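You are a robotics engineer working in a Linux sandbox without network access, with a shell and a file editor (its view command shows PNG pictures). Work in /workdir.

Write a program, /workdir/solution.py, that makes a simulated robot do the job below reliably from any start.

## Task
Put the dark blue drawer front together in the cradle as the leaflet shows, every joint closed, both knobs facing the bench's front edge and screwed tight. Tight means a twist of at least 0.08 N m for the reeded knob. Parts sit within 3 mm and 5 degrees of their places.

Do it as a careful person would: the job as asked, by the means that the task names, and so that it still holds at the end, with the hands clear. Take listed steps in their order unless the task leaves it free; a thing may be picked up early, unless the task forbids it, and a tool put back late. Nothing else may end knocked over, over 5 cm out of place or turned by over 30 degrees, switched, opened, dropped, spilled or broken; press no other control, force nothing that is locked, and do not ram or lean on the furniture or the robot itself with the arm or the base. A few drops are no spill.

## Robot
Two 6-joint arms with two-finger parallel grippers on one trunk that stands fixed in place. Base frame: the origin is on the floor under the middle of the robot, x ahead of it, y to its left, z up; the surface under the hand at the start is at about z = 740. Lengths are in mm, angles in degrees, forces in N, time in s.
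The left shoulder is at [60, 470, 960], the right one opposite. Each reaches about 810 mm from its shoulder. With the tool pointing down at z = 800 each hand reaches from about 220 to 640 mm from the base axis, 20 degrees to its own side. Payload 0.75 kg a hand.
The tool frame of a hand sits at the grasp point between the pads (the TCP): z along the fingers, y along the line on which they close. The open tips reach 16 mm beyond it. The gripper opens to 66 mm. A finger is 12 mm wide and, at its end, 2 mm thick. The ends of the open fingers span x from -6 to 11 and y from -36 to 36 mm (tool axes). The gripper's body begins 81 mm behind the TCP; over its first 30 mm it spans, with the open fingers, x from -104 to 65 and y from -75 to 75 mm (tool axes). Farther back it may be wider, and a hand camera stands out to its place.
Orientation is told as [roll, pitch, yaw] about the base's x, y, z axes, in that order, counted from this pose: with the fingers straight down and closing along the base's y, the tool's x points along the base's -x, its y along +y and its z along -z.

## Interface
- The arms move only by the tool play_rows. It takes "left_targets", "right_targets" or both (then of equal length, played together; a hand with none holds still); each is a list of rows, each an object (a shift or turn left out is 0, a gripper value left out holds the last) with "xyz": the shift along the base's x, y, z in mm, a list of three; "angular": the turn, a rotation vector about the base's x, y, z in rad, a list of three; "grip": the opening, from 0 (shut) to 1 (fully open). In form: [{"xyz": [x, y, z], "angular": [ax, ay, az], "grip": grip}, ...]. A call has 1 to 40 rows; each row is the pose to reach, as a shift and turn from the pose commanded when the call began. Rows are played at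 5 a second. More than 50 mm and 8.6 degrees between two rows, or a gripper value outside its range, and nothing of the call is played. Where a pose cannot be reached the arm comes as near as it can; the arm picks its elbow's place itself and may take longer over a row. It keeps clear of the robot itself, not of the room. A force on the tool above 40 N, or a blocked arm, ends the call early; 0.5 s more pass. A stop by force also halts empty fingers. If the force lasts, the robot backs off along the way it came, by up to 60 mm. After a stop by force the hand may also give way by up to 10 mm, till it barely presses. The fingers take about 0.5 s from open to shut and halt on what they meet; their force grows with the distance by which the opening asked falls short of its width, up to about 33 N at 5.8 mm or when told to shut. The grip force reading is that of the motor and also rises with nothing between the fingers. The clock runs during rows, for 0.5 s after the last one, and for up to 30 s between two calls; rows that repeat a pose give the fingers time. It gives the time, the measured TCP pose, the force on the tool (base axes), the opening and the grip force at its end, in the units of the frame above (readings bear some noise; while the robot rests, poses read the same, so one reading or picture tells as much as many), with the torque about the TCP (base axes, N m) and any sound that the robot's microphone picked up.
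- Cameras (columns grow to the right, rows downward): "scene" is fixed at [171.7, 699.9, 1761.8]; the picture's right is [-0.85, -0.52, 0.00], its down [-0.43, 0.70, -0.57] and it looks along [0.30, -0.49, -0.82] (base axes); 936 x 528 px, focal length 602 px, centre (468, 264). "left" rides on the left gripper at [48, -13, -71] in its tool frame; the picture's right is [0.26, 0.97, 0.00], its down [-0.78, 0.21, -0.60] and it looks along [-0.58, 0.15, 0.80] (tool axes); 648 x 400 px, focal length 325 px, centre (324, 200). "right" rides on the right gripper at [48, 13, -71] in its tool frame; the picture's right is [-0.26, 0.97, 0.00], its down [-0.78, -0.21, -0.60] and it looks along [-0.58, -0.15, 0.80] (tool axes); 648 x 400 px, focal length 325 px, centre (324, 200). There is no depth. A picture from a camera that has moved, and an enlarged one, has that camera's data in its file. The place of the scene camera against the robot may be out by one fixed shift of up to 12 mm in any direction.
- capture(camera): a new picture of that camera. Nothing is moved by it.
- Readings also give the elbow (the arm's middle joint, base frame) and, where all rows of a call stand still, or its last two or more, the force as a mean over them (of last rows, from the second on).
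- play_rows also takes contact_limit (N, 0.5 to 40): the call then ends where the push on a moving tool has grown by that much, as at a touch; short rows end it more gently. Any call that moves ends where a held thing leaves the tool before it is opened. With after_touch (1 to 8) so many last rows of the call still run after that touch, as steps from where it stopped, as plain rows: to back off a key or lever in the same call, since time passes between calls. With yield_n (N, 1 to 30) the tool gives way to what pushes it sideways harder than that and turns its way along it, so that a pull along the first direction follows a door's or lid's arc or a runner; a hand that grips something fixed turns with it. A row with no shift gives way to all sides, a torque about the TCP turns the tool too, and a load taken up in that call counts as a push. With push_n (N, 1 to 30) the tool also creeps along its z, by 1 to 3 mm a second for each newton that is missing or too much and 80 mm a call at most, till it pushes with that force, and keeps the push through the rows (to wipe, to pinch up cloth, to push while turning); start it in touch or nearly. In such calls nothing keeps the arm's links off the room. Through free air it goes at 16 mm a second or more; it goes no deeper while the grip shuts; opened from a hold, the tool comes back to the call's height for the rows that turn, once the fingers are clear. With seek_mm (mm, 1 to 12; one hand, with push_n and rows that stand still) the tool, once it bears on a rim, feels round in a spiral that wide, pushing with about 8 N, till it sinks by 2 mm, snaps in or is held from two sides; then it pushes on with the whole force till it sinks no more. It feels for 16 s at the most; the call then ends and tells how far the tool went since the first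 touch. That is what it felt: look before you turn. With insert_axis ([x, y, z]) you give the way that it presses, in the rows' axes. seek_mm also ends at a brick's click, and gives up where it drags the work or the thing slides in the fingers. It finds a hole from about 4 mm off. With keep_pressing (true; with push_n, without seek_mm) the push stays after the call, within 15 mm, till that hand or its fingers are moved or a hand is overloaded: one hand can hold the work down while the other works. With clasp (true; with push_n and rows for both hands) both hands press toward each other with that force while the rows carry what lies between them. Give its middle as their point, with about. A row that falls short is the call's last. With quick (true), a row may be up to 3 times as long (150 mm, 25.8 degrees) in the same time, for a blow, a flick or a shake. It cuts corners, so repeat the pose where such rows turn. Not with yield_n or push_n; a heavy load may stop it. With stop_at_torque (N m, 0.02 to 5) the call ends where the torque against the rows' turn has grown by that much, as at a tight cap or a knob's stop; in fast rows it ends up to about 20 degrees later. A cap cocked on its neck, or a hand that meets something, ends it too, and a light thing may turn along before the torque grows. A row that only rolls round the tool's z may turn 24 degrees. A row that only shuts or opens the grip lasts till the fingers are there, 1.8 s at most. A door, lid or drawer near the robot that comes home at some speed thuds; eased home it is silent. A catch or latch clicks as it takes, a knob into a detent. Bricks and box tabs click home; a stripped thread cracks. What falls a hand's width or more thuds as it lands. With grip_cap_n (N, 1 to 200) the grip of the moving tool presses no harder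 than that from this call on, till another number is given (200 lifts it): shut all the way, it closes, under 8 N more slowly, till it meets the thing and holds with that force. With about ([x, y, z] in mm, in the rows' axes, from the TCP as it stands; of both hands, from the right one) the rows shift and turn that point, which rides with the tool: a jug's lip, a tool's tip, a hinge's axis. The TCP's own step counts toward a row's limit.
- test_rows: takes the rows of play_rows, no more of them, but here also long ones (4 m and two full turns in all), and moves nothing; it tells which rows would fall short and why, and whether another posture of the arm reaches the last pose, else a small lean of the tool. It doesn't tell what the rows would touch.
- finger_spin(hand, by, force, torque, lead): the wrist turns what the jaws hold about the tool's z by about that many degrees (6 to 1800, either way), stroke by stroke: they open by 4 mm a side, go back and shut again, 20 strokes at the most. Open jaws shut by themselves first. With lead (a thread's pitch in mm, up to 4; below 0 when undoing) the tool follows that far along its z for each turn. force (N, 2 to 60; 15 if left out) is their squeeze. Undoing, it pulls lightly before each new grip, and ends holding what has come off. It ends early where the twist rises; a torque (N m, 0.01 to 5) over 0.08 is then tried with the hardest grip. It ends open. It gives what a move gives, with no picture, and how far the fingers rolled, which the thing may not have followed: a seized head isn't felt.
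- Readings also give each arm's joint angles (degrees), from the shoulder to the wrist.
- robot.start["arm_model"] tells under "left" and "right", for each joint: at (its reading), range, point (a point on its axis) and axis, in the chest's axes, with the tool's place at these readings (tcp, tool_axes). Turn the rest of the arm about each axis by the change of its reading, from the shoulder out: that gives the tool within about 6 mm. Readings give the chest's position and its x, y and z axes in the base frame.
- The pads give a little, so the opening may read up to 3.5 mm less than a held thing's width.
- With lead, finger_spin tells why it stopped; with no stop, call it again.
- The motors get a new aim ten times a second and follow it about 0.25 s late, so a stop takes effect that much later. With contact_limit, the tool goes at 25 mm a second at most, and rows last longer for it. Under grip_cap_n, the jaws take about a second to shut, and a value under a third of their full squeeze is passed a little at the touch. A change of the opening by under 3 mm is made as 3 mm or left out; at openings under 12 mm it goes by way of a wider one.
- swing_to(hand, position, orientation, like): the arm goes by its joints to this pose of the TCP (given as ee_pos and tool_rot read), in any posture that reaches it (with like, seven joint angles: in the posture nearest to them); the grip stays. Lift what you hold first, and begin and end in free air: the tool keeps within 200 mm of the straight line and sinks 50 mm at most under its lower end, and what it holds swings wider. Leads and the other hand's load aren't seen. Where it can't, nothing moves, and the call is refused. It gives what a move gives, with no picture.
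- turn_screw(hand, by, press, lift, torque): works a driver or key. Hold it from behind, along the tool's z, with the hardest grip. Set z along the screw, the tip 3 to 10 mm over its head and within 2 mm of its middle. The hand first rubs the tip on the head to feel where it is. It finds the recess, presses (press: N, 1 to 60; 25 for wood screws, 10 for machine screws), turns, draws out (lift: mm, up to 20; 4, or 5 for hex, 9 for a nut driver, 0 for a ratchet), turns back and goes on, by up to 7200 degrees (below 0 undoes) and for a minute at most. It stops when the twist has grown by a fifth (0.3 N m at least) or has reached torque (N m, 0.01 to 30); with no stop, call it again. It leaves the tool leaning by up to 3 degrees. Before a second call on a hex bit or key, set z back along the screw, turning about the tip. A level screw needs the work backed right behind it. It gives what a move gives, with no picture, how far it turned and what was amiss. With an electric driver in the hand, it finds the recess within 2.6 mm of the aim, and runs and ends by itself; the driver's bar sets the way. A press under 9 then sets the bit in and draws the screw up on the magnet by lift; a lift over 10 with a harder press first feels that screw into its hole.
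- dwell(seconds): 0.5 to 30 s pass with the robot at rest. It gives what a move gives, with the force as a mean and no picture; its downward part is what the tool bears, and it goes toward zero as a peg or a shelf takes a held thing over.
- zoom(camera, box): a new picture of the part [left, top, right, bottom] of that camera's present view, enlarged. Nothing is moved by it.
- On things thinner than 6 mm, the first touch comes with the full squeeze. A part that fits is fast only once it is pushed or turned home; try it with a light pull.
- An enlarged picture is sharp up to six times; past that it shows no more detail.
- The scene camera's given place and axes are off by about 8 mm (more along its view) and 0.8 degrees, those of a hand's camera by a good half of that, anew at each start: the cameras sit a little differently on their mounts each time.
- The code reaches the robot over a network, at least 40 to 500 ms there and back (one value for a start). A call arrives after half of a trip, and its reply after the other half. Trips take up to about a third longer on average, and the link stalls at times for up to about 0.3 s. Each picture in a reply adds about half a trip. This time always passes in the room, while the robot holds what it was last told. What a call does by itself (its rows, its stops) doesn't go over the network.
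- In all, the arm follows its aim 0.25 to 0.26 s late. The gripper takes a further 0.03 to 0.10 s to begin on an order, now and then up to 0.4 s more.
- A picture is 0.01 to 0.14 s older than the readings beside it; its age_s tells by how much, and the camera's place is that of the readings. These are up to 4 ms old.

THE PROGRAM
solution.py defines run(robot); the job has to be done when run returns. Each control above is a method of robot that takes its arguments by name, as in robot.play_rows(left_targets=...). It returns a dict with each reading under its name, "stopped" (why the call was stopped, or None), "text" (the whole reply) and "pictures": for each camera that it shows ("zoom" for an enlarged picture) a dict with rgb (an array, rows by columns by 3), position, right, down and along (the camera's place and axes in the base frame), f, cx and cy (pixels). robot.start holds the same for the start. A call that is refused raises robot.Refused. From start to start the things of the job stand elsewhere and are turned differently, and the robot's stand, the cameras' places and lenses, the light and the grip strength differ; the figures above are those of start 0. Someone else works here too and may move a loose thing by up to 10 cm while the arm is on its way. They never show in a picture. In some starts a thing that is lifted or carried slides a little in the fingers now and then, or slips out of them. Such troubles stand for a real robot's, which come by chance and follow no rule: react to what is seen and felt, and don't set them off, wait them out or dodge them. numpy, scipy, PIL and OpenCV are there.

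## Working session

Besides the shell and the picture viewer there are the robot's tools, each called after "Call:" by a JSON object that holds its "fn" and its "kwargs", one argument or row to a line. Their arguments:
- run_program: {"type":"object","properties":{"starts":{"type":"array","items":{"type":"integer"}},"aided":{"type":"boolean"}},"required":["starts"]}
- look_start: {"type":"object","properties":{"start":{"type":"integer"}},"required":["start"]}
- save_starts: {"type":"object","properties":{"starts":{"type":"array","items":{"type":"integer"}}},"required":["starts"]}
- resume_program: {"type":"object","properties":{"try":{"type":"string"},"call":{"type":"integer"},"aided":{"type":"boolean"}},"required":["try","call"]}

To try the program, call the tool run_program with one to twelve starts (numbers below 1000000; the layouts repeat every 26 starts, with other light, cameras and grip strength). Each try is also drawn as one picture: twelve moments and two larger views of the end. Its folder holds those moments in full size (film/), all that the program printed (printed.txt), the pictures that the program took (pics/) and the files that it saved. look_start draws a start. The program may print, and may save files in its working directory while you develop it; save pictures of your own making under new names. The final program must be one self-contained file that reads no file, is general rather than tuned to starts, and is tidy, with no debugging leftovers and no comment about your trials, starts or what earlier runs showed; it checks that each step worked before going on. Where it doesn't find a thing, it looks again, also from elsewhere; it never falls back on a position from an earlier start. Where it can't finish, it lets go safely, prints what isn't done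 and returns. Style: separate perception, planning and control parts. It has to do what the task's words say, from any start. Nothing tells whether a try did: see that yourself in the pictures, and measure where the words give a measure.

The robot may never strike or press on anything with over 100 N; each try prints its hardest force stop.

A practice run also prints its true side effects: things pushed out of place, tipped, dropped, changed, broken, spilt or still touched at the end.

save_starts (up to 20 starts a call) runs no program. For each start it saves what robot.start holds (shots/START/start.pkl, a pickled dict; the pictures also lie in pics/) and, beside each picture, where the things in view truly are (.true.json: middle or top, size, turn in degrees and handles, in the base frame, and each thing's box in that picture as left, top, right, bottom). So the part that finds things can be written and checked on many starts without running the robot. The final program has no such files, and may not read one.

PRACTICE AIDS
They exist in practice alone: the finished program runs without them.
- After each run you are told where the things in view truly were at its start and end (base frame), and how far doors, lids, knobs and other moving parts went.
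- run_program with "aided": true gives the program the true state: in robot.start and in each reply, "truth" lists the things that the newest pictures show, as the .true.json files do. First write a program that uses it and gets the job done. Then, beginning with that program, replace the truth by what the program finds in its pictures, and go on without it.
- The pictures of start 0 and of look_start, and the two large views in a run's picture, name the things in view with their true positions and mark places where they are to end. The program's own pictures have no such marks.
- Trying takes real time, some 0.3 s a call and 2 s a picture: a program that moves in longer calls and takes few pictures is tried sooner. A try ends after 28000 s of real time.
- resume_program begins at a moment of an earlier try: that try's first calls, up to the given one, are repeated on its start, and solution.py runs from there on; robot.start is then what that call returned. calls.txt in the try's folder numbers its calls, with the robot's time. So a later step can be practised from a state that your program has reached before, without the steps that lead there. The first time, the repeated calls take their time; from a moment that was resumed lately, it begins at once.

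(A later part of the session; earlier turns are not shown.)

```bash
cd /workdir; cat dev/g_plan.py
```

```text
# ======================================================================================
# Planning: keeping clear of things
# ======================================================================================

USUAL_LOW = np.array([-160, -95, 30, -163, 18, -165]) * DEG
USUAL_HIGH = np.array([160, 62, 165, 163, 108, 165]) * DEG
AT_WORK, IN_TRANSIT = np.array([7.0, 0.4, -1.0, 0.0]), np.array([25.0, 18.0, 15.0, 55.0])
RANDOM = np.random.default_rng(0)


def strain(q):
    """A cost that grows from 0 to 1 for each joint that nears an end of its usual range."""
    return (np.clip(1 - np.minimum(q - USUAL_LOW, USUAL_HIGH - q) / (22 * DEG), 0, 1) ** 2).sum()


def block_distances(points, blocks):
    """The distance of each point from the nearest of some blocks (axes, centres and half sizes)."""
    axes, centres, halves = blocks
    beyond = np.abs((points - centres[:, None]) @ axes) - halves[:, None]
    outside = np.maximum(beyond, 0)
    return (np.sqrt(np.einsum("bpk,bpk->bp", outside, outside)) + np.minimum(beyond.max(2), 0)).min(0)


def stacked(placed):
    """The blocks of some (pose, blocks) pairs as three arrays."""
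    rows = [(T[:3, :3], apply(T, centre), half) for T, blocks in placed for centre, half in blocks]
    return [np.array(column) for column in zip(*rows)]


class Arm:
    """An arm at true joint angles q, with its opening and the kind of thing that it holds at `hold`."""

    LINKS = np.array([(1 - t, t, 0) for t in (0.4, 0.6, 0.8, 1)] + [(0, 1 - t, t) for t in (0.17, 0.33, 0.5, 0.67, 0.83)])
    LINK_RADIUS = 48.0

    def __init__(self, hand, q, shift, opening, kind=None, hold=None):
        self.hand, self.q, self.shift, self.opening, self.kind, self.hold = hand, q, shift, opening, kind, hold
        self.posture = Posture(hand, q)
        self.tool = shifted(self.posture.tool, shift)

    def at(self, q):
        return Arm(self.hand, q, self.shift, self.opening, self.kind, self.hold)

    def reaching(self, tool, slack=0.0):
        """The arm with its tool at this pose, or None if that is out of its usual range."""
        q = joint_angles(self.hand, shifted(tool, -self.shift))
        if q is None or (q < USUAL_LOW - slack).any() or (q > USUAL_HIGH + slack).any():
            return None
        return self.at(q)

    def holding(self, opening, kind=None, hold=None):
        return Arm(self.hand, self.q, self.shift, opening, kind, hold)

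    def balls(self):
        """Centres and radii that cover the links, the hand, the fingers and the load, and where these start."""
        joints = np.array([self.posture.shoulder, self.posture.elbow, self.posture.wrist]) + self.shift
        spheres = HAND_SPHERES[self.hand]
        local = [spheres[:, :3]] + [probes + side * self.opening / 2 * EY for side, probes in FINGER_PROBES.items()]
        centres = np.vstack([self.LINKS @ joints, apply(self.tool, np.vstack(local))])
        starts = [0, len(self.LINKS) + len(spheres), len(centres)]
        centres = np.vstack([centres, apply(self.tool @ self.hold, self.kind.probes) if self.kind else [1e4 * EZ]])
        radii = np.zeros(len(centres))
        radii[:starts[1]] = np.r_[np.full(len(self.LINKS), self.LINK_RADIUS), spheres[:, 3]]
        return centres, radii, starts

    def from_itself(self):
        """How far the hand's outer parts and the load are from the arm's own links."""
        centres, radii, starts = self.balls
        links, outer = len(self.LINKS), np.r_[starts[1] - 4:starts[1], starts[2]:len(centres)]
        return (cdist(centres[outer], centres[:links - 1]).min(1) - radii[outer]).min() - self.LINK_RADIUS

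    def from_arm(self, arm):
        """The distance of each of this arm's balls from another arm and its load."""
        centres, radii, starts = arm.balls
        distances = (cdist(self.balls[0], centres[:starts[2]]) - np.maximum(radii[:starts[2]], 4)).min(1)
        distances[:self.balls[2][1]] -= 6
        if arm.kind:
            distances = np.minimum(distances, block_distances(self.balls[0], stacked([(arm.tool @ arm.hold, arm.kind.blocks)])))
        return distances


class Workspace:
    """What the arms must keep clear of: the bench, the things, each other and whatever stands behind the things."""

    YS = np.arange(-1000.0, 1001, 20)
    FIXED = [PLATFORM, (np.array([BENCH_FRONT + 500, 0, BENCH_Z - 50]), np.array([500, 1500, 50]))]
    LEVERS = np.array([750, 750, 550, 330, 350, 200])

    def __init__(self, things, arms, back, middle):
        """things maps each thing that isn't held to its pose; back is the x of the free space's end for each y."""
        self.things, self.arms, self.back, self.middle = things, arms, back, middle
        self.blocks = stacked([(np.eye(4), self.FIXED)] + [(T, thing.kind.blocks) for thing, T in things.items()])

    def with_thing(self, thing, T=None):
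        """The same with a thing put elsewhere, or taken away."""
        things = {t: P for t, P in {**self.things, thing: T}.items() if P is not None}
        return Workspace(things, self.arms, self.back, self.middle)

    def with_arms(self, *arms):
        return Workspace(self.things, arms, self.back, self.middle)

    def clearance(self, arm):
        """The free distance round an arm's body, its fingers and its load, and how far over the bench the load is."""
        centres, radii, starts = arm.balls
        x, y, z = centres.T
        free = np.minimum(block_distances(centres, self.blocks), 760 - np.abs(y - self.middle))
        free = np.minimum(free, np.maximum(0.9 * (np.interp(y, self.YS, self.back) - x) + 0.45 * (z - BENCH_Z), z - 1030))
        for near in self.arms:
            if near.hand != arm.hand:
                free = np.minimum(free, arm.from_arm(near))
        clear = np.minimum.reduceat(free - radii, starts)
        clear[0] = min(clear[0], arm.from_itself() + 10)
        return np.r_[clear, x[starts[2]:].mean() - BENCH_FRONT if arm.kind else np.inf]

    def along(self, arm, tools, need, slack=0.0):
        """The arm at each of some tool poses and its least clearance; None if one is out of reach or too tight."""
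        arms = []
        for tool in tools:
            arms.append(arm.reaching(tool, slack))
            if arms[-1] is None or np.abs(arms[-1].q - arms[0].q).max() > 2:
                return None
        least = np.full(4, np.inf)
        for step in arms:
            least = np.minimum(least, self.clearance(step))
            if (least < need).any():
                return None
        return arms, least

    def stroke(self, arm):
        """The angles of the last joint between which the hand can roll freely, in the clockwise order."""
        ends, need = [], min(AT_WORK[0] + 3, self.clearance(arm)[0] - 2)
        for step in np.array([-1, 1]) * SIDE[arm.hand] * 6 * DEG:
            q = arm.q
            while abs(q[5] + step) < 168 * DEG and self.clearance(arm.at(q + step * np.eye(6)[5]))[0] > need:
                q = q + step * np.eye(6)[5]
            ends.append(q[5])
        return ends

    def _share_free(self, arm, start, end, need):
        """The share of a straight move of the joints that is free."""
        length, done, safe = np.abs(end - start) @ self.LEVERS + 1e-6, 0.0, 0.0
        while True:
            spare = (self.clearance(arm.at(start + done * (end - start))) - need).min()
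            if spare < 0:
                return safe
            if done == 1:
                return 1.0
            safe, done = done, min(1.0, done + max(1.5 * spare, 20) / length)

    def route(self, arm, goal):
        """Joint angles that lead the arm to the goal by free straight moves, or None."""
        need = np.minimum(IN_TRANSIT, np.minimum(self.clearance(arm), self.clearance(arm.at(goal))) - 2)
        if self._share_free(arm, arm.q, goal, need) == 1:
            return [goal]
        trees = [[[arm.q]], [[goal]]]
        for count in range(600):
            width = min(0.15 + count / 150, 1) * np.array([0.6, 0.6, 0.6, 1.2, 0.7, 1.5])
            target = arm.q + RANDOM.random() * (goal - arm.q) + width * (RANDOM.normal(size=6) - (0, 0.6, 0.3, 0, 0, 0))
            target, paths = np.clip(target, USUAL_LOW, USUAL_HIGH), {}
            for k in (count % 2, 1 - count % 2):
                path = min(trees[k], key=lambda nodes: np.abs(nodes[-1] - target) @ self.LEVERS)
                share = self._share_free(arm, path[-1], target, need)
                if share < 1:
                    share *= 0.8
                target = path[-1] + share * (target - path[-1])
                paths[k] = path + [target]
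                if share > 0.05:
                    trees[k].append(paths[k])
            if share == 1:
                return self._shortened(arm, paths[0] + paths[1][-2::-1], need)[1:]
        return None

    def _shortened(self, arm, path, need):
        for _ in range(4):
            k = 1
            while k < len(path) - 1:
                before, after = path[k - 1], path[k + 1]
                eased = (path[k] + (before + after) / 2) / 2
                if self._share_free(arm, before, after, need) == 1:
                    del path[k]
                    continue
                if self._share_free(arm, before, eased, need) == self._share_free(arm, eased, after, need) == 1:
                    path[k] = eased
                k += 1
        return path


# ======================================================================================
# Planning: grasps
# ======================================================================================


class Grasp:
    """A way to hold a part: the tool's pose in the part's axes, the way in, the part's width there and a cost."""

    def __init__(self, tool, into, width, cost):
        self.tool, self.hold, self.into, self.width, self.cost = tool, inverse(tool), into, width, cost
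        self.opening = min(width + 18, FULL_OPENING)

    @property
    def swivels(self):
        """Whether this is a hold on a panel's stud, round which the panel turns easily."""
        return self.width < 6

    def measured(self, hold):
        """The same grasp with the part where it truly sits in the hand."""
        return Grasp(inverse(hold), self.into, self.width, self.cost)

    def turned(self, turn):
        """The grasp that a turn of the part's axes makes of this one."""
        return Grasp(turn @ self.tool, turn[:3, :3] @ self.into, self.width, self.cost)

    def approach(self, T):
        """The tool's poses on a part at T, and on the way out from there; a level way out soon bends up."""
        way = -T[:3, :3] @ unit(self.into + self.tool[:3, 2])
        level = abs(way[2]) < 0.15 and self.width < 45
        return [shifted(T @ self.tool, by) for by in (0, 20 * way, 22 * way + 45 * EZ if level else 48 * way)]


def pinches(centre, into, closing, room, width, leans, cost=0.0, off_axis=3.5):
    """Grasps on a spot, with fingertips that go `room` beyond it, leaning about the line on which they close."""
    grasps = []
    for flip, lean in itertools.product((-1, 1), {sign * lean * DEG for lean in leans for sign in (-1, 1)}):
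        R = rotation(lean * closing) @ axes_from(into, flip * closing)
        beyond = min((room - 5 * abs(np.sin(lean))) / np.cos(lean), 14)
        grasps.append(Grasp(pose(R, centre - R @ (off_axis, 0, 16 - beyond)), into, width, cost + 0.8 * lean ** 2))
    return grasps


def rail_grasps():
    grasps = []
    for s, y in itertools.product((-1, 1), (0, -28, 28)):
        grasps += pinches(np.array([0, y, s * 9]), -s * EZ, EX, 13, 20, (0, 15, 30, 45), abs(y) / 50)
        grasps += pinches(y * EY, -s * EX, EZ, 7.5, 45, (0, 20, 35), abs(y) / 50)
    return grasps


def upright_grasps():
    grasps = []
    for s in (-1, 1):
        for z in (0, -18, 18):
            grasps += pinches(z * EZ, -s * EX, EY, 7.5, 45, (0, 15, 27, 40), abs(z) / 100)
        grasps += pinches(s * 30 * EZ, -s * EZ, EX, 12, 20, (0, 20, 40, 55, 70))
    return grasps


def panel_grasps():
    grasps = []
    for turn in np.arange(0, 180, 22.5) * DEG:
        grasps += pinches(-11.4 * EX, EX, rot_x(turn) @ EY, 6.4, 5, (0, 15, 28, 40))
    for s in (-1, 1):
        grasps += pinches(s * 43 * EZ, -s * EZ, EX, 12, 8, (0, 20, 35, 50))
    return grasps


def knob_grasps():
    return [grasp for turn in np.arange(0, 180, 30) * DEG
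            for grasp in pinches(-22 * EX, EX, rot_x(turn) @ EY, 9, KNOB_WIDTH, (0, 20, 35), off_axis=0)]


GRASPS = {"rail": rail_grasps(), "upright": upright_grasps(), "panel": panel_grasps(), "knob": knob_grasps()}


# ======================================================================================
# Planning: how a part gets to its place
# ======================================================================================


class Slot:
    """A place of the finished front: a pose on another slot's part, reached by going along `way`.

    Its entries are the distances from home at which the part goes into something, and a push
    takes it as far as `stop`.
    """

    def __init__(self, title, kind, base, offset, entries, way=-EZ, stop=0.0):
        self.title, self.kind, self.base, self.offset, self.way = title, kind, base, offset, way
        self.entries, self.depth, self.stop, self.across = entries, entries[0], stop, np.eye(3)[way == 0]
        self.family, self.thing, self.fast = "upright" if kind in (STILE, MUNTIN) else kind.name, None, False
        self.staging = base and shifted(self.raised(self.depth + 12), (25 + 25 * way[0]) * EZ)

    def nominal(self, cradle):
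        """The part's pose in the finished front, for a cradle at this pose."""
        return self.base.nominal(cradle) @ self.offset if self.base else cradle

    def leading_points(self):
        """The points of the part that enter first."""
        ahead = self.kind.probes @ (self.way @ self.offset[:3, :3])
        return self.kind.probes[ahead > ahead.max() - 1]

    def raised(self, lift):
        """The part's pose on its base when it is still so far from home."""
        return shifted(self.offset, -lift * self.way)


def assembly():
    """The leaflet's steps, each a list of slots; the first slot is the cradle itself."""
    height = (RAIL_HEIGHT + UPRIGHT_HEIGHT) / 2
    cradle = Slot("cradle", CRADLE, None, None, [0])
    rail = Slot("bottom rail", RAIL, cradle, pose(None, (PLATE + RAIL_HEIGHT / 2) * EZ), [22])
    stiles = [Slot(hand + " stile", STILE, rail, pose(rot_z(np.pi * (s < 0)), (0, -s * STILE_Y, height)), [TENON])
              for hand, s in SIDE.items()]
    muntin = Slot("muntin", MUNTIN, rail, pose(None, height * EZ), [TENON])
    panels = [Slot(hand + " panel", PANEL, rail, pose(None, (0, -s * PANEL_Y, height)), [129, 109])
              for hand, s in SIDE.items()]
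    top = Slot("top rail", RAIL, rail, shifted(HALF_TURN_X, 2 * height * EZ), [TENON])
    knobs = [Slot(hand + " knob", KNOB, panel, pose(None, -4 * EX), [STUD], EX, THREAD - 1)
             for hand, panel in zip(SIDE, panels)]
    return [[cradle], [rail], stiles, [muntin], panels, [top], knobs]


class Option:
    """A way to do something with one hand, and what it costs."""

    def __init__(self, cost, arm, grasp, **details):
        self.cost, self.arm, self.grasp = cost, arm, grasp
        self.__dict__.update(details)


def cheapest(options):
    return min((option for option in options if option), key=lambda option: option.cost, default=None)


def effort(arms, clear):
    """The cost of some postures and of their least clearance."""
    return max(strain(arm.q) for arm in arms) + 1.5 * np.exp(-(clear[0] - AT_WORK[0]) / 12)


class Planner:
    """Chooses hands, grasps and meeting places for one part that is to go into one slot."""

    def __init__(self, space, thing, slot=None, base=None):
        self.space, self.arms = space.with_arms().with_thing(thing), {arm.hand: arm for arm in space.arms}
        self.thing, self.slot, self.base, self.grasps = thing, slot, base, GRASPS[thing.family]

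    def pick(self, hand, grasp, T, slack=0.0):
        """Taking the part from where it rests at T."""
        arm, tools = self.arms[hand].holding(grasp.opening), grasp.approach(T)
        if not arm.reaching(tools[0], slack):
            return None
        going = self.space.with_thing(self.thing, T).along(arm, tools, AT_WORK, slack)
        lifting = going and self.space.along(arm.holding(grasp.width, self.thing.kind, grasp.hold),
                                             [shifted(tools[0], 45 * EZ)], AT_WORK, slack)
        return lifting and Option(grasp.cost + effort(going[0] + lifting[0], going[1]), going[0][-1], grasp, pose=T)

    def put(self, hand, grasp, slack=0.0):
        """The best way to bring the part home in this grasp; `turn` is the symmetry that it uses."""
        slot, options = self.slot, []
        if slot.kind is KNOB and grasp.tool[0, 2] < np.cos(14 * DEG):
            return None
        arm = self.arms[hand].holding(grasp.width, slot.kind, grasp.hold)
        for turn in slot.kind.symmetries:
            tools = [self.base @ T @ turn @ grasp.tool
                     for T in (slot.offset, slot.raised(slot.depth / 2), slot.staging, slot.raised(slot.depth + 12))]
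            if slot.kind is KNOB:
                tools += [tools[0] @ pose(rot_z(roll * DEG)) for roll in (45, 90)]
            going = self.space.along(arm, tools, AT_WORK - (0, 0, np.inf, 0), slack)
            home = self.base @ slot.offset @ turn
            leaving = going and self.space.with_thing(self.thing, home).along(
                arm.holding(grasp.opening), grasp.approach(home), AT_WORK, slack)
            if leaving:
                cost = effort(going[0] + leaving[0], np.minimum(going[1], leaving[1]))
                options.append(Option(cost, going[0][2], grasp, turn=turn))
        return cheapest(options)

    def puts(self):
        options = [self.put(hand, grasp) for hand in SIDE for grasp in self.grasps] if self.slot else []
        return {(option.arm.hand, option.grasp): option for option in options if option}

    def picks(self, T):
        options = [self.pick(hand, grasp, T) for hand in SIDE for grasp in self.grasps]
        return sorted(filter(None, options), key=lambda option: option.cost)

    def direct(self, picks):
        """The best of some picks after which the same hand can put the part home."""
        return cheapest(Option(pick.cost + self.puts[key].cost, pick.arm, pick.grasp, pose=pick.pose)
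                        for pick in picks if (key := (pick.arm.hand, pick.grasp)) in self.puts)

    def best_pick(self, T):
        """The pick that leads home best: directly, through the other hand, or else by way of the bench."""
        picks = self.picks(T)
        options = [self.direct(picks)]
        if not options[0] or options[0].cost > 2:
            for hand in SIDE:
                for pick in [pick for pick in picks if pick.arm.hand == hand][:8]:
                    meeting = self.handover(hand, pick.grasp, 150)
                    if meeting:
                        options.append(Option(1.5 + pick.cost + meeting.cost, pick.arm, pick.grasp, pose=T))
        return cheapest(options) or cheapest(Option(pick.cost + 6, pick.arm, pick.grasp, pose=T) for pick in picks)

    def handover(self, hand, grasp, tries=700):
        """Where the part, held in this grasp, can pass to the other hand in a grasp that leads home."""
        takers = [put for (taker, _), put in self.puts.items() if taker != hand and not put.grasp.swivels
                  and self._compatible(hand, grasp, put.grasp)]
        takers = sorted(takers, key=lambda put: put.cost + put.grasp.cost)[:10]
        giver, taker, meetings = self.arms[hand].holding(grasp.width, self.thing.kind, grasp.hold), self.arms[other(hand)], []
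        for _ in range(tries * bool(takers)):
            R = axes_from(RANDOM.normal((0.3, 0.7 * SIDE[hand], -0.5), 0.4), RANDOM.normal(size=3))
            T = pose(R @ grasp.hold[:3, :3], RANDOM.uniform((335, -110, 860), (470, 110, 1060)))
            first = giver.reaching(T @ grasp.tool)
            for put in takers if first else ():
                second = taker.reaching(T @ put.grasp.tool)
                if second:
                    cost = put.cost + put.grasp.cost + strain(first.q) + strain(second.q) + (T[2, 3] - 860) / 400
                    meetings.append(Option(cost, first, put.grasp, pose=T))
        for meeting in sorted(meetings, key=lambda option: option.cost)[:60]:
            T, taking = meeting.pose, meeting.grasp
            if (self.space.clearance(meeting.arm) < IN_TRANSIT + 5).any():
                continue
            coming = self.space.with_arms(meeting.arm).along(taker.holding(taking.opening), taking.approach(T), AT_WORK + (3, 4, 0, 0))
            holder = coming and coming[0][0].holding(taking.width, self.thing.kind, taking.hold)
            if coming and self.space.with_arms(holder).along(giver.holding(grasp.opening), grasp.approach(T), AT_WORK):
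                return meeting
        return None

    def _compatible(self, hand, grasp, taking):
        """Whether two hands can be on the part in these grasps at once."""
        def points(hand, grasp):
            tips = [probes + side * grasp.opening / 2 * EY for side, probes in FINGER_PROBES.items()]
            balls = np.vstack([HAND_SPHERES[hand] + (0, 0, 0, 7)] + [np.c_[tip, np.full(len(tip), 7)] for tip in tips])
            return apply(grasp.tool, balls[:, :3]), balls[:, 3]

        (a, ra), (b, rb) = points(hand, grasp), points(other(hand), taking)
        return (cdist(a, b) - ra[:, None] - rb).min() > 3

    def resting_place(self, hand, grasp, attitude, is_bare):
        """Where to lay the part down, about in this attitude, so that it is out of the way and easy to take."""
        kind, options = self.thing.kind, []
        up = np.eye(3)[np.abs(attitude[2]).argmax()] * np.sign(attitude[2, np.abs(attitude[2]).argmax()])
        flat = rotation(cross(attitude @ up, EZ) / np.sinc(np.arccos(min(attitude[2] @ up, 1)) / np.pi)) @ attitude
        height = BENCH_Z - (kind.probes @ flat[2]).min()
        for _ in range(3000):
            place = RANDOM.uniform((BENCH_FRONT + 25, self.space.middle - 560, height), (640, self.space.middle + 560, height))
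            T = pose(rot_z(RANDOM.uniform(-np.pi, np.pi)) @ flat, place)
            points = apply(T, kind.probes)
            others = [column[len(Workspace.FIXED):] for column in self.space.blocks]
            if not is_bare(points) or block_distances(points, others).min() < 22:
                continue
            down = self.pick(hand, grasp, T)
            if down:
                onward = self.direct(self.picks(T)) if self.slot else cheapest(self.picks(T))
                options.append(Option(down.cost + (onward.cost if onward else 5), down.arm, grasp, pose=T))
                if len(options) >= 70 or sum(option.cost < 1.6 + len(options) / 15 for option in options) >= 4:
                    break
        return cheapest(options)


def built(space, slots, cradle):
    """The workspace as it will be when some more slots are filled."""
    for slot in slots:
        if not slot.thing:
            space = space.with_thing(Thing(slot.title, slot.family, slot.kind), slot.nominal(cradle))
    return space


def shut_in(space, thing, slots, cradle):
    """Whether a loose part lies where some slots are, or would be hard to take once they are filled."""
    T = space.things[thing]
    places = stacked([(shifted(slot.nominal(cradle), lift * EZ), slot.kind.blocks) for slot in slots for lift in (0, 30)])
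    if block_distances(apply(T, thing.kind.probes), places).min() < 8:
        return True
    later = cheapest(Planner(built(space, slots, cradle), thing).picks(T))
    if later and later.cost < 1.5:
        return False
    now = cheapest(Planner(space, thing).picks(T))
    return bool(now) and (not later or later.cost > now.cost + 0.5)


def viewpoint(space, arm, mount, points, hidden, facing=None, across=None, nearest=130):
    """A posture from which the arm's camera sees some points.

    hidden(arm, eye) tells the share of them that is hidden. The camera stands within 50 degrees of the
    direction `facing`, and rather at a right angle to the direction `across`.
    """
    centre, options = points.mean(0), []
    aim = rot_x(-12 * DEG)
    for _ in range(2500):
        direction, distance = unit(RANDOM.normal(size=3)), nearest * RANDOM.uniform(1, 1.8) ** 2
        direction[2] = abs(direction[2])
        if facing is not None:
            direction = unit(facing + 0.75 * direction)
        camera = pose(axes_from(-direction, RANDOM.normal(size=3)) @ aim, centre + distance * direction)
        there = arm.reaching(camera @ inverse(mount))
        if there:
            cost = distance / 200 + strain(there.q) + np.abs(there.q - arm.q) @ Workspace.LEVERS / 2500
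            cost += direction[2] ** 2 + (0 if across is None else 1.5 * (direction @ across) ** 2)
            options.append(Option(cost, there, None, eye=camera[:3, 3]))
    best = None
    for option in sorted(options, key=lambda option: option.cost):
        if best and option.cost > best.cost:
            break
        if (space.clearance(option.arm) > IN_TRANSIT + 3).all():
            option.cost += 4 * hidden(option.arm, option.eye)
            best = cheapest([best, option])
    return best and best.arm


def free_depth(things, leaflet):
    """For each y of Workspace.YS: up to which x the bench is free, judged by the leaflet and by what lies before it."""
    def aside(points, margin):
        return np.maximum(np.abs(Workspace.YS[:, None] - points[:, 1]) - margin, 0)

    points = np.vstack([apply(T, thing.kind.probes) for thing, T in things.items()])
    used = np.maximum((points[:, 0] + 15 - 0.5 * aside(points, 60)).max(1), np.median(points[:, 0]) + 60)
    if len(leaflet) < 200:
        return used
    return np.clip((leaflet[:, 0] - 15 + 0.8 * aside(leaflet, 40)).min(1), used, 800)
```

```bash
cd /workdir; cat dev/h_drive.py dev/i_hands.py
```

```text
# ======================================================================================
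# Control: driving the soft arms
# ======================================================================================


class Drive:
    """Turns wanted joint readings into commands. It learns the arm's sag and friction as it goes.

    Rows count from a commanded pose that the robot doesn't tell, so that is estimated too.
    """

    STIFFNESS = np.array([43, 265, 227, 10.4, 37, 10.4])
    SMALLEST_MOVE = np.array([0.03, 0.03, 0.04, 0.1, 0.08, 0.12]) * DEG

    def __init__(self, hand, q):
        self.hand, self.q, self.load = hand, q, (0.0, np.zeros(3))
        self.sag = np.array([0.23, 0.07, 0.75, 0.4]) * DEG
        self.friction = np.array([0.19, 1.0, 0.45, 0.18, 0.27, 0.21]) * DEG
        self.cov = np.diag(np.r_[np.zeros(6), np.array([0.05, 0.04, 0.4, 0.4]) * DEG, 0.15 * self.friction] ** 2)
        self.forget_aim(q)

    def forget_aim(self, q):
        """Takes the command to be the one that would leave the arm at q."""
        self.q, self.way = q, np.zeros(6)
        self.aim = self.command(q, self.way)
        self.cov[:6, :] = self.cov[:, :6] = 0
        self.cov[:6, :6] = np.diag(np.r_[np.full(3, 2 * DEG), np.full(3, 12)] ** 2)
        self.learn(q)

    def droop(self, q):
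        posture = Posture(self.hand, q)
        own = posture.weight_torques()
        return np.r_[0, self.sag, 0] * own + (posture.weight_torques(*self.load) - own) / self.STIFFNESS

    def command(self, q, way):
        return Posture(self.hand, q - self.droop(q) + self.friction * way).tool

    def commands(self, path):
        """The poses to command for a path of joint readings, pushing each joint the way it has to go."""
        poses, rest, way = [], self.q, np.zeros(6)
        for q in path:
            moves = np.abs(q - rest) > self.SMALLEST_MOVE
            way, rest = np.where(moves, np.sign(q - rest), way), np.where(moves, q, rest)
            poses.append(self.command(q, way))
        self.way = way
        return poses

    def lead(self, q, force, point):
        """How far beyond q the joints must be sent to press with a force (N) at a point."""
        return Posture(self.hand, q).twists().T @ np.r_[cross(point, force), force] / 1000 / self.STIFFNESS

    def learn(self, q):
        """Takes in where the joints came to rest in free air."""
        aimed = joint_angles(self.hand, self.aim)
        travel, self.q = np.abs(q - self.q).max(), q
        if aimed is None:
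            return
        self.cov[:6, :6] += np.diag(np.r_[np.full(3, 0.1 * DEG), np.full(3, 0.3)] ** 2) * (1 + 6 * min(travel, 0.5))
        posture = Posture(self.hand, aimed)
        errors = twists(posture.tool)
        errors[3:, 3:] = np.eye(3)
        rates = np.c_[np.linalg.lstsq(posture.twists(), errors, rcond=1e-6)[0],
                      np.diag(posture.weight_torques())[:, 1:5], -np.diag(self.way)]
        noise = np.where(self.way != 0, 0.06 * DEG, 0.7 * self.friction)
        gain = self.cov @ rates.T @ np.linalg.inv(rates @ self.cov @ rates.T + np.diag(noise ** 2))
        step = gain @ (q - aimed - self.droop(q) + self.friction * self.way)
        self.cov = self.cov - gain @ rates @ self.cov
        self.aim = pose(self.aim[:3, :3] @ rotation(step[:3]), self.aim[:3, 3] + step[3:6])
        self.sag, self.friction = self.sag + step[6:10], np.maximum(self.friction + step[10:], 0.05 * DEG)


class Arms:
    """The robot's two arms: plays paths of joint readings and keeps the latest readings."""

    ROW_SHIFT, ROW_TURN, ROW_ROLL, ROWS = 49.0, 8.4 * DEG, 23 * DEG, 40

    def __init__(self, robot):
        self.robot = robot
        self.take(robot.start)
        self.drives = {hand: Drive(hand, self.q[hand]) for hand in SIDE}

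    def take(self, reply):
        self.reply = reply
        self.q = {hand: joint_angles(hand, tool_reading(reply, hand)) for hand in SIDE}
        for hand, q in self.q.items():
            if q is None:
                self.q[hand] = np.delete(reply[hand + "_joint angles"], 2) * DEG
        self.opening = {hand: reply[hand + "_grip_width"] for hand in SIDE}
        return reply

    def follow(self, paths, openings=None, free=True, **options):
        """Plays a path for each hand named; returns why it was stopped, or None."""
        stopped = self.play({hand: self.drives[hand].commands(path) for hand, path in paths.items()},
                            openings, **options)
        if free and not stopped:
            for hand in paths:
                self.drives[hand].learn(self.q[hand])
        return stopped

    def play(self, commands, openings=None, **options):
        """Commands a list of poses for each hand named, in rows that are short enough."""
        count = max(map(len, commands.values()))
        steps = [{hand: self.drives[hand].aim for hand in commands}]
        for k in range(count):
            last, step = steps[-1], {hand: poses[min(k, len(poses) - 1)] for hand, poses in commands.items()}
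            size = max(np.max(np.divide(gap(last[hand], step[hand]), (self.ROW_SHIFT, self.ROW_TURN)))
                       for hand in step)
            pieces = int(size) + 1
            steps += [{hand: blend(last[hand], step[hand], n / pieces) for hand in step}
                      for n in range(1, pieces + 1)]
        for first in range(1, len(steps), self.ROWS):
            chunk = steps[first:first + self.ROWS]
            rows = {hand + "_targets": [self._row(hand, step[hand], (openings or {}).get(hand)) for step in chunk]
                    for hand in commands}
            stopped = self.take(self.robot.play_rows(**rows, **options))["stopped"]
            for hand in commands:
                self.drives[hand].aim = chunk[-1][hand]
                if stopped:
                    self.drives[hand].forget_aim(self.q[hand])
            if stopped:
                return stopped
        return None

    def twist(self, hand, moves, squeeze):
        """Makes some moves, each an opening and then an angle of the last joint; returns the torque at the end."""
        drive, rows, rolled = self.drives[hand], [], 0.0
        start = joint_angles(hand, drive.aim)[5]
        for opening, angle in moves:
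            goal = SIDE[hand] * (angle - start)
            rows += [{"angular": (roll * drive.aim[:3, 2]).tolist(), "grip": opening / FULL_OPENING}
                     for roll in np.linspace(rolled, goal, int(abs(goal - rolled) / self.ROW_ROLL) + 2)]
            rolled = goal
        reply = self.take(self.robot.play_rows(**{hand + "_targets": rows}, grip_cap_n=squeeze))
        drive.aim, drive.q = drive.aim @ pose(rot_z(rolled)), self.q[hand]
        if reply["stopped"]:
            drive.forget_aim(self.q[hand])
        return -np.dot(reply[hand + "_wrist_torque"], drive.aim[:3, 2])

    def _row(self, hand, target, opening):
        aim = self.drives[hand].aim
        row = {"xyz": (target[:3, 3] - aim[:3, 3]).tolist(),
               "angular": rotation_vector(target[:3, :3] @ aim[:3, :3].T).tolist()}
        if opening is not None:
            row["grip"] = float(np.clip(opening / FULL_OPENING, 0, 1))
        return row


# ======================================================================================
# Control: moving and looking
# ======================================================================================


class Setback(Exception):
    """Something didn't go as planned."""


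class Lost(Setback):
    """A part isn't where it was taken to be."""

    def __init__(self, thing):
        super().__init__(f"the {thing.family} isn't where it should be")
        self.thing = thing


def joint_path(start, waypoints, stride):
    """Joint angles for rows that pass some waypoints, with about `stride` mm between them."""
    path = []
    for end in waypoints:
        count = int(np.linalg.norm((end - start) * Workspace.LEVERS) / stride) + 1
        path += [start + (end - start) * k / count for k in range(1, count + 1)] + [end]
        start = end
    return path


class Hands:
    """Moves the arms through the scene and keeps the scene up to date."""

    def __init__(self, robot):
        self.robot, self.arms, self.scene = robot, Arms(robot), Scene(robot.start)
        self.lenses = {camera: Picture(raw) for camera, raw in robot.start["pictures"].items()}
        self.back = self.bare = None
        self.middle = np.mean([tool_reading(robot.start, hand)[1, 3] for hand in SIDE])
        self.sync()

    def sync(self):
        self.scene.read(self.arms.q, self.arms.opening)
        for hand, drive in self.arms.drives.items():
            drive.load = self.scene.load(hand)

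    def arm(self, hand):
        """The arm as it truly stands."""
        scene, thing = self.scene, self.scene.held(hand)
        tool, values = scene.tools[hand], scene.belief.values
        cargo = (thing.kind, values[thing.name]) if thing else ()
        return Arm(hand, tool.q + tool.slack(values, tool.torques), values[hand][10:], scene.opening[hand], *cargo)

    def space(self):
        things = {thing: self.scene.pose(thing) for thing in self.scene.things if not thing.holder}
        back = np.full(len(Workspace.YS), 520.0) if self.back is None else self.back
        return Workspace(things, [self.arm(hand) for hand in SIDE], back, self.middle)

    def grips(self, hand):
        """Whether the fingers' opening bears out that the hand holds something."""
        thing = self.scene.held(hand)
        return bool(thing) and self.scene.opening[hand] > max(thing.grasp.width - 5, 1.2)

    # Moves

    def follow(self, paths, opening=None, **options):
        """Plays paths of joint readings; a stop is a setback."""
        stopped = self.arms.follow(paths, dict.fromkeys(paths, opening), **options)
        self.sync()
        for hand in paths:
            if self.scene.held(hand) and not self.grips(hand):
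                raise Lost(self.scene.held(hand))
        if stopped:
            raise Setback(f"the arm was stopped: {stopped}")

    def travel(self, goal, opening=None):
        """Takes an arm through free air to a posture, with the other one out of its way."""
        if not goal:
            raise Setback("a pose is out of reach")
        hand = goal.hand
        for clear_way in (False, True):
            arm, space = self.arm(hand), self.space()
            arm = arm.holding(max(arm.opening, opening or 0), arm.kind, arm.hold)
            spare = np.minimum(space.with_arms().clearance(arm.at(goal.q)), IN_TRANSIT)
            route = space.route(arm, goal.q) if clear_way or (space.clearance(arm.at(goal.q)) >= spare).all() else None
            if route:
                slack = arm.q - self.arms.q[hand]
                return self.follow({hand: [q - slack for q in joint_path(arm.q, route, 38 if arm.kind else 50)]}, opening)
            if clear_way or self.scene.held(other(hand)):
                break
            self.park(other(hand))
        raise Setback(f"there is no way for the {hand} arm")

    def park(self, hand):
        arm = self.arm(hand)
        goal = arm.reaching(pose(TOOL_DOWN, (300, shoulder(hand)[1], 1030)))
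        if np.abs(goal.q - arm.q).max() < 3 * DEG:
            return
        route = self.space().route(arm, goal.q)
        if not route:
            raise Setback(f"the {hand} arm can't get clear")
        self.follow({hand: [q - arm.q + self.arms.q[hand] for q in joint_path(arm.q, route, 50)]})

    def line(self, hand, tools, stride):
        """Joint readings along straight lines through some tool poses."""
        path, start = [], self.scene.tool(hand)
        for end in tools:
            distance, angle = gap(start, end)
            count = int(max(distance, 200 * angle) / stride) + 1
            path += [self.scene.readings_for(hand, blend(start, end, k / count)) for k in range(1, count + 1)]
            start = end
        if any(q is None for q in path):
            raise Setback(f"the {hand} arm can't reach")
        return path

    def glide(self, hand, *tools, stride=12, **options):
        self.follow({hand: self.line(hand, tools, stride)}, **options)

    def settle(self, hand, tool, points, tolerance, way=np.zeros(3)):
        """Brings the tool to a pose, till some points (in tool axes) are within the tolerance; along `way`, thrice that."""
        for attempt in range(5):
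            misses = apply(self.scene.tool(hand), points) - apply(tool, points)
            miss = np.linalg.norm(misses - np.outer(misses @ way, way) * 2 / 3, axis=1).max()
            if miss < tolerance * (1 + 0.2 * attempt):
                return
            self.glide(hand, tool)

    def press(self, hand, tool, force, stride=6):
        """Goes toward a pose in touch with something, and presses there with a force."""
        path = self.line(hand, [tool], stride)
        lead = self.arms.drives[hand].lead(path[-1], force, tool[:3, 3])
        self.follow({hand: path + [path[-1] + lead]}, free=False)

    def ease(self, hand):
        """Takes the push off the arm where it stands."""
        self.arms.drives[hand].q = self.arms.q[hand]
        self.follow({hand: [self.arms.q[hand]]}, free=False)

    def grip(self, hand, opening):
        self.arms.play({hand: [self.arms.drives[hand].aim] * 2}, {hand: opening}, grip_cap_n=HARDEST_GRIP)
        self.sync()

    # Looks

    def view(self, camera, focus=None, lasting=False):
        """A new view; it is enlarged to the points in focus if they are small in it."""
        if focus is not None:
            lens = self.lenses[camera]
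            pixels, depth = lens.pixels(self.scene.belief.pose(self.scene.camera(camera)), focus)
            size = lens.size * max((np.ptp(pixels, axis=0) + 90 * lens.f / abs(depth.mean())) / lens.size).clip(0.2, 1)
            corner = np.clip((pixels.min(0) + pixels.max(0) - size) / 2, 0, lens.size - size)
            if size[0] < 0.75 * lens.size[0]:
                raw = self.robot.zoom(camera=camera, box=np.r_[corner, corner + size].astype(int).tolist())
                return self.scene.view(camera, raw["pictures"]["zoom"], True, lasting)
        return self.scene.view(camera, self.robot.capture(camera=camera)["pictures"][camera], False, lasting)

    def expect(self, views, thing):
        """Takes in some views, which must show a thing about where it is taken to be."""
        if self.scene.track(views, [thing]):
            raise Lost(thing)

    def hidden_share(self, arm, eye, points):
        """The share of some points that a camera on this arm, in another posture, wouldn't see."""
        scene = self.scene
        tools = {**scene.tools, arm.hand: ToolFrame(arm.hand, arm.hand + " play",
                                                    arm.q - self.arm(arm.hand).q + self.arms.q[arm.hand], 0)}
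        placed = [(scene.belief.pose(frame), shape) for frame, shape in scene.bodies() + scene.robot_bodies(tools)]
        depth = first_hits(eye, points - eye, placed)[0]
        camera = arm.tool @ scene.belief.values[arm.hand + " camera"]
        lens = self.lenses[arm.hand]
        pixels, ahead = lens.pixels(camera, points)
        return np.mean((depth < 1 - 6 / np.linalg.norm(points - eye, axis=1)) | ~lens.shows(pixels, 10) | (ahead < 0))

    def viewpoint(self, hand, points, avoid=(), **wishes):
        space = self.space()
        return viewpoint(space.with_arms(*space.arms, *avoid), self.arm(hand), self.scene.belief.values[hand + " camera"],
                         points, lambda arm, eye: self.hidden_share(arm, eye, points), **wishes)

    def survey(self):
        """Looks over the whole bench with all three cameras, till everything is found."""
        scene, views = self.scene, []
        for attempt, stops in enumerate((((330, 470), (330, 300), (330, 150)), ((280, 220), (400, 400)),
                                         ((420, 170), (280, 520)))):
            for x, y in stops:
                tools = {hand: pose(rot_z(0.3 * attempt * s) @ rot_y(12 * DEG) @ TOOL_DOWN, (x, self.middle - s * y, 1030))
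                         for hand, s in SIDE.items()}
                goals = {hand: goal for hand, tool in tools.items() if (goal := self.arm(hand).reaching(tool))}
                if scene.things:
                    for goal in goals.values():
                        self.travel(goal, None if scene.held(goal.hand) else FULL_OPENING)
                else:
                    self.follow({hand: joint_path(self.arms.q[hand], [goal.q], 50) for hand, goal in goals.items()})
                views += [self.view(camera, lasting=True) for camera in ["scene"] * (y != 300) + list(SIDE)]
            tied = scene.survey(views)
            if not scene.missing():
                break
        for view, thing in itertools.product(tied, scene.loose("rail") + scene.loose("upright")):
            if not thing.identified:
                scene.read_grooves(view, thing)
        bench = scene.bench_map(tied)
        self.bare = bench.bare()
        scene.forget_views()
        if scene.missing():
            raise Setback("not found: " + ", ".join(scene.missing()))
        if self.back is None:
            self.middle = scene.pose(scene.cradle)[1, 3]
            self.back = free_depth(self.space().things, bench.leaflet(self.middle))

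    def is_bare(self, points):
        """Whether the bench under some points was seen to be empty."""
        cells = ((points[:, :2] - (BenchMap.XS[0], BenchMap.YS[0])) / BenchMap.CELL).astype(int)
        return bool((cells >= 0).all() and (cells < self.bare.shape).all() and self.bare[cells[:, 0], cells[:, 1]].all()
                    and points[:, 0].min() > BENCH_FRONT + 5)

    def identify(self):
        """Looks at the narrow faces of rails and uprights till it is known which is which and where the grooves are."""
        scene, tried = self.scene, []
        while unseen := scene.identify():
            def order(face):
                return tried.count(face), (scene.pose(face[0])[:3, :3] @ scene.narrow_face(*face)[0]) @ (1, 0, -2)

            thing, side = face = min(unseen, key=order)
            if tried.count(face) > 1:
                raise Setback(f"the groove of the {thing.family} can't be made out")
            tried.append(face)
            T, (normal, points) = scene.pose(thing), scene.narrow_face(thing, side)
            points = apply(T, points[::16, 3:12:2].reshape(-1, 3))
            hands = sorted((hand for hand in SIDE if not scene.held(hand)), key=lambda hand: SIDE[hand] * T[1, 3])
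            goal = next(filter(None, (self.viewpoint(hand, points, facing=unit(T[:3, :3] @ normal + 0.5 * EZ))
                                      for hand in hands)), None)
            if goal:
                self.travel(goal, FULL_OPENING)
                view = self.view(goal.hand)
                self.expect([view], thing)
                for part in scene.loose("rail") + scene.loose("upright"):
                    if not part.identified:
                        scene.read_grooves(view, part)
```

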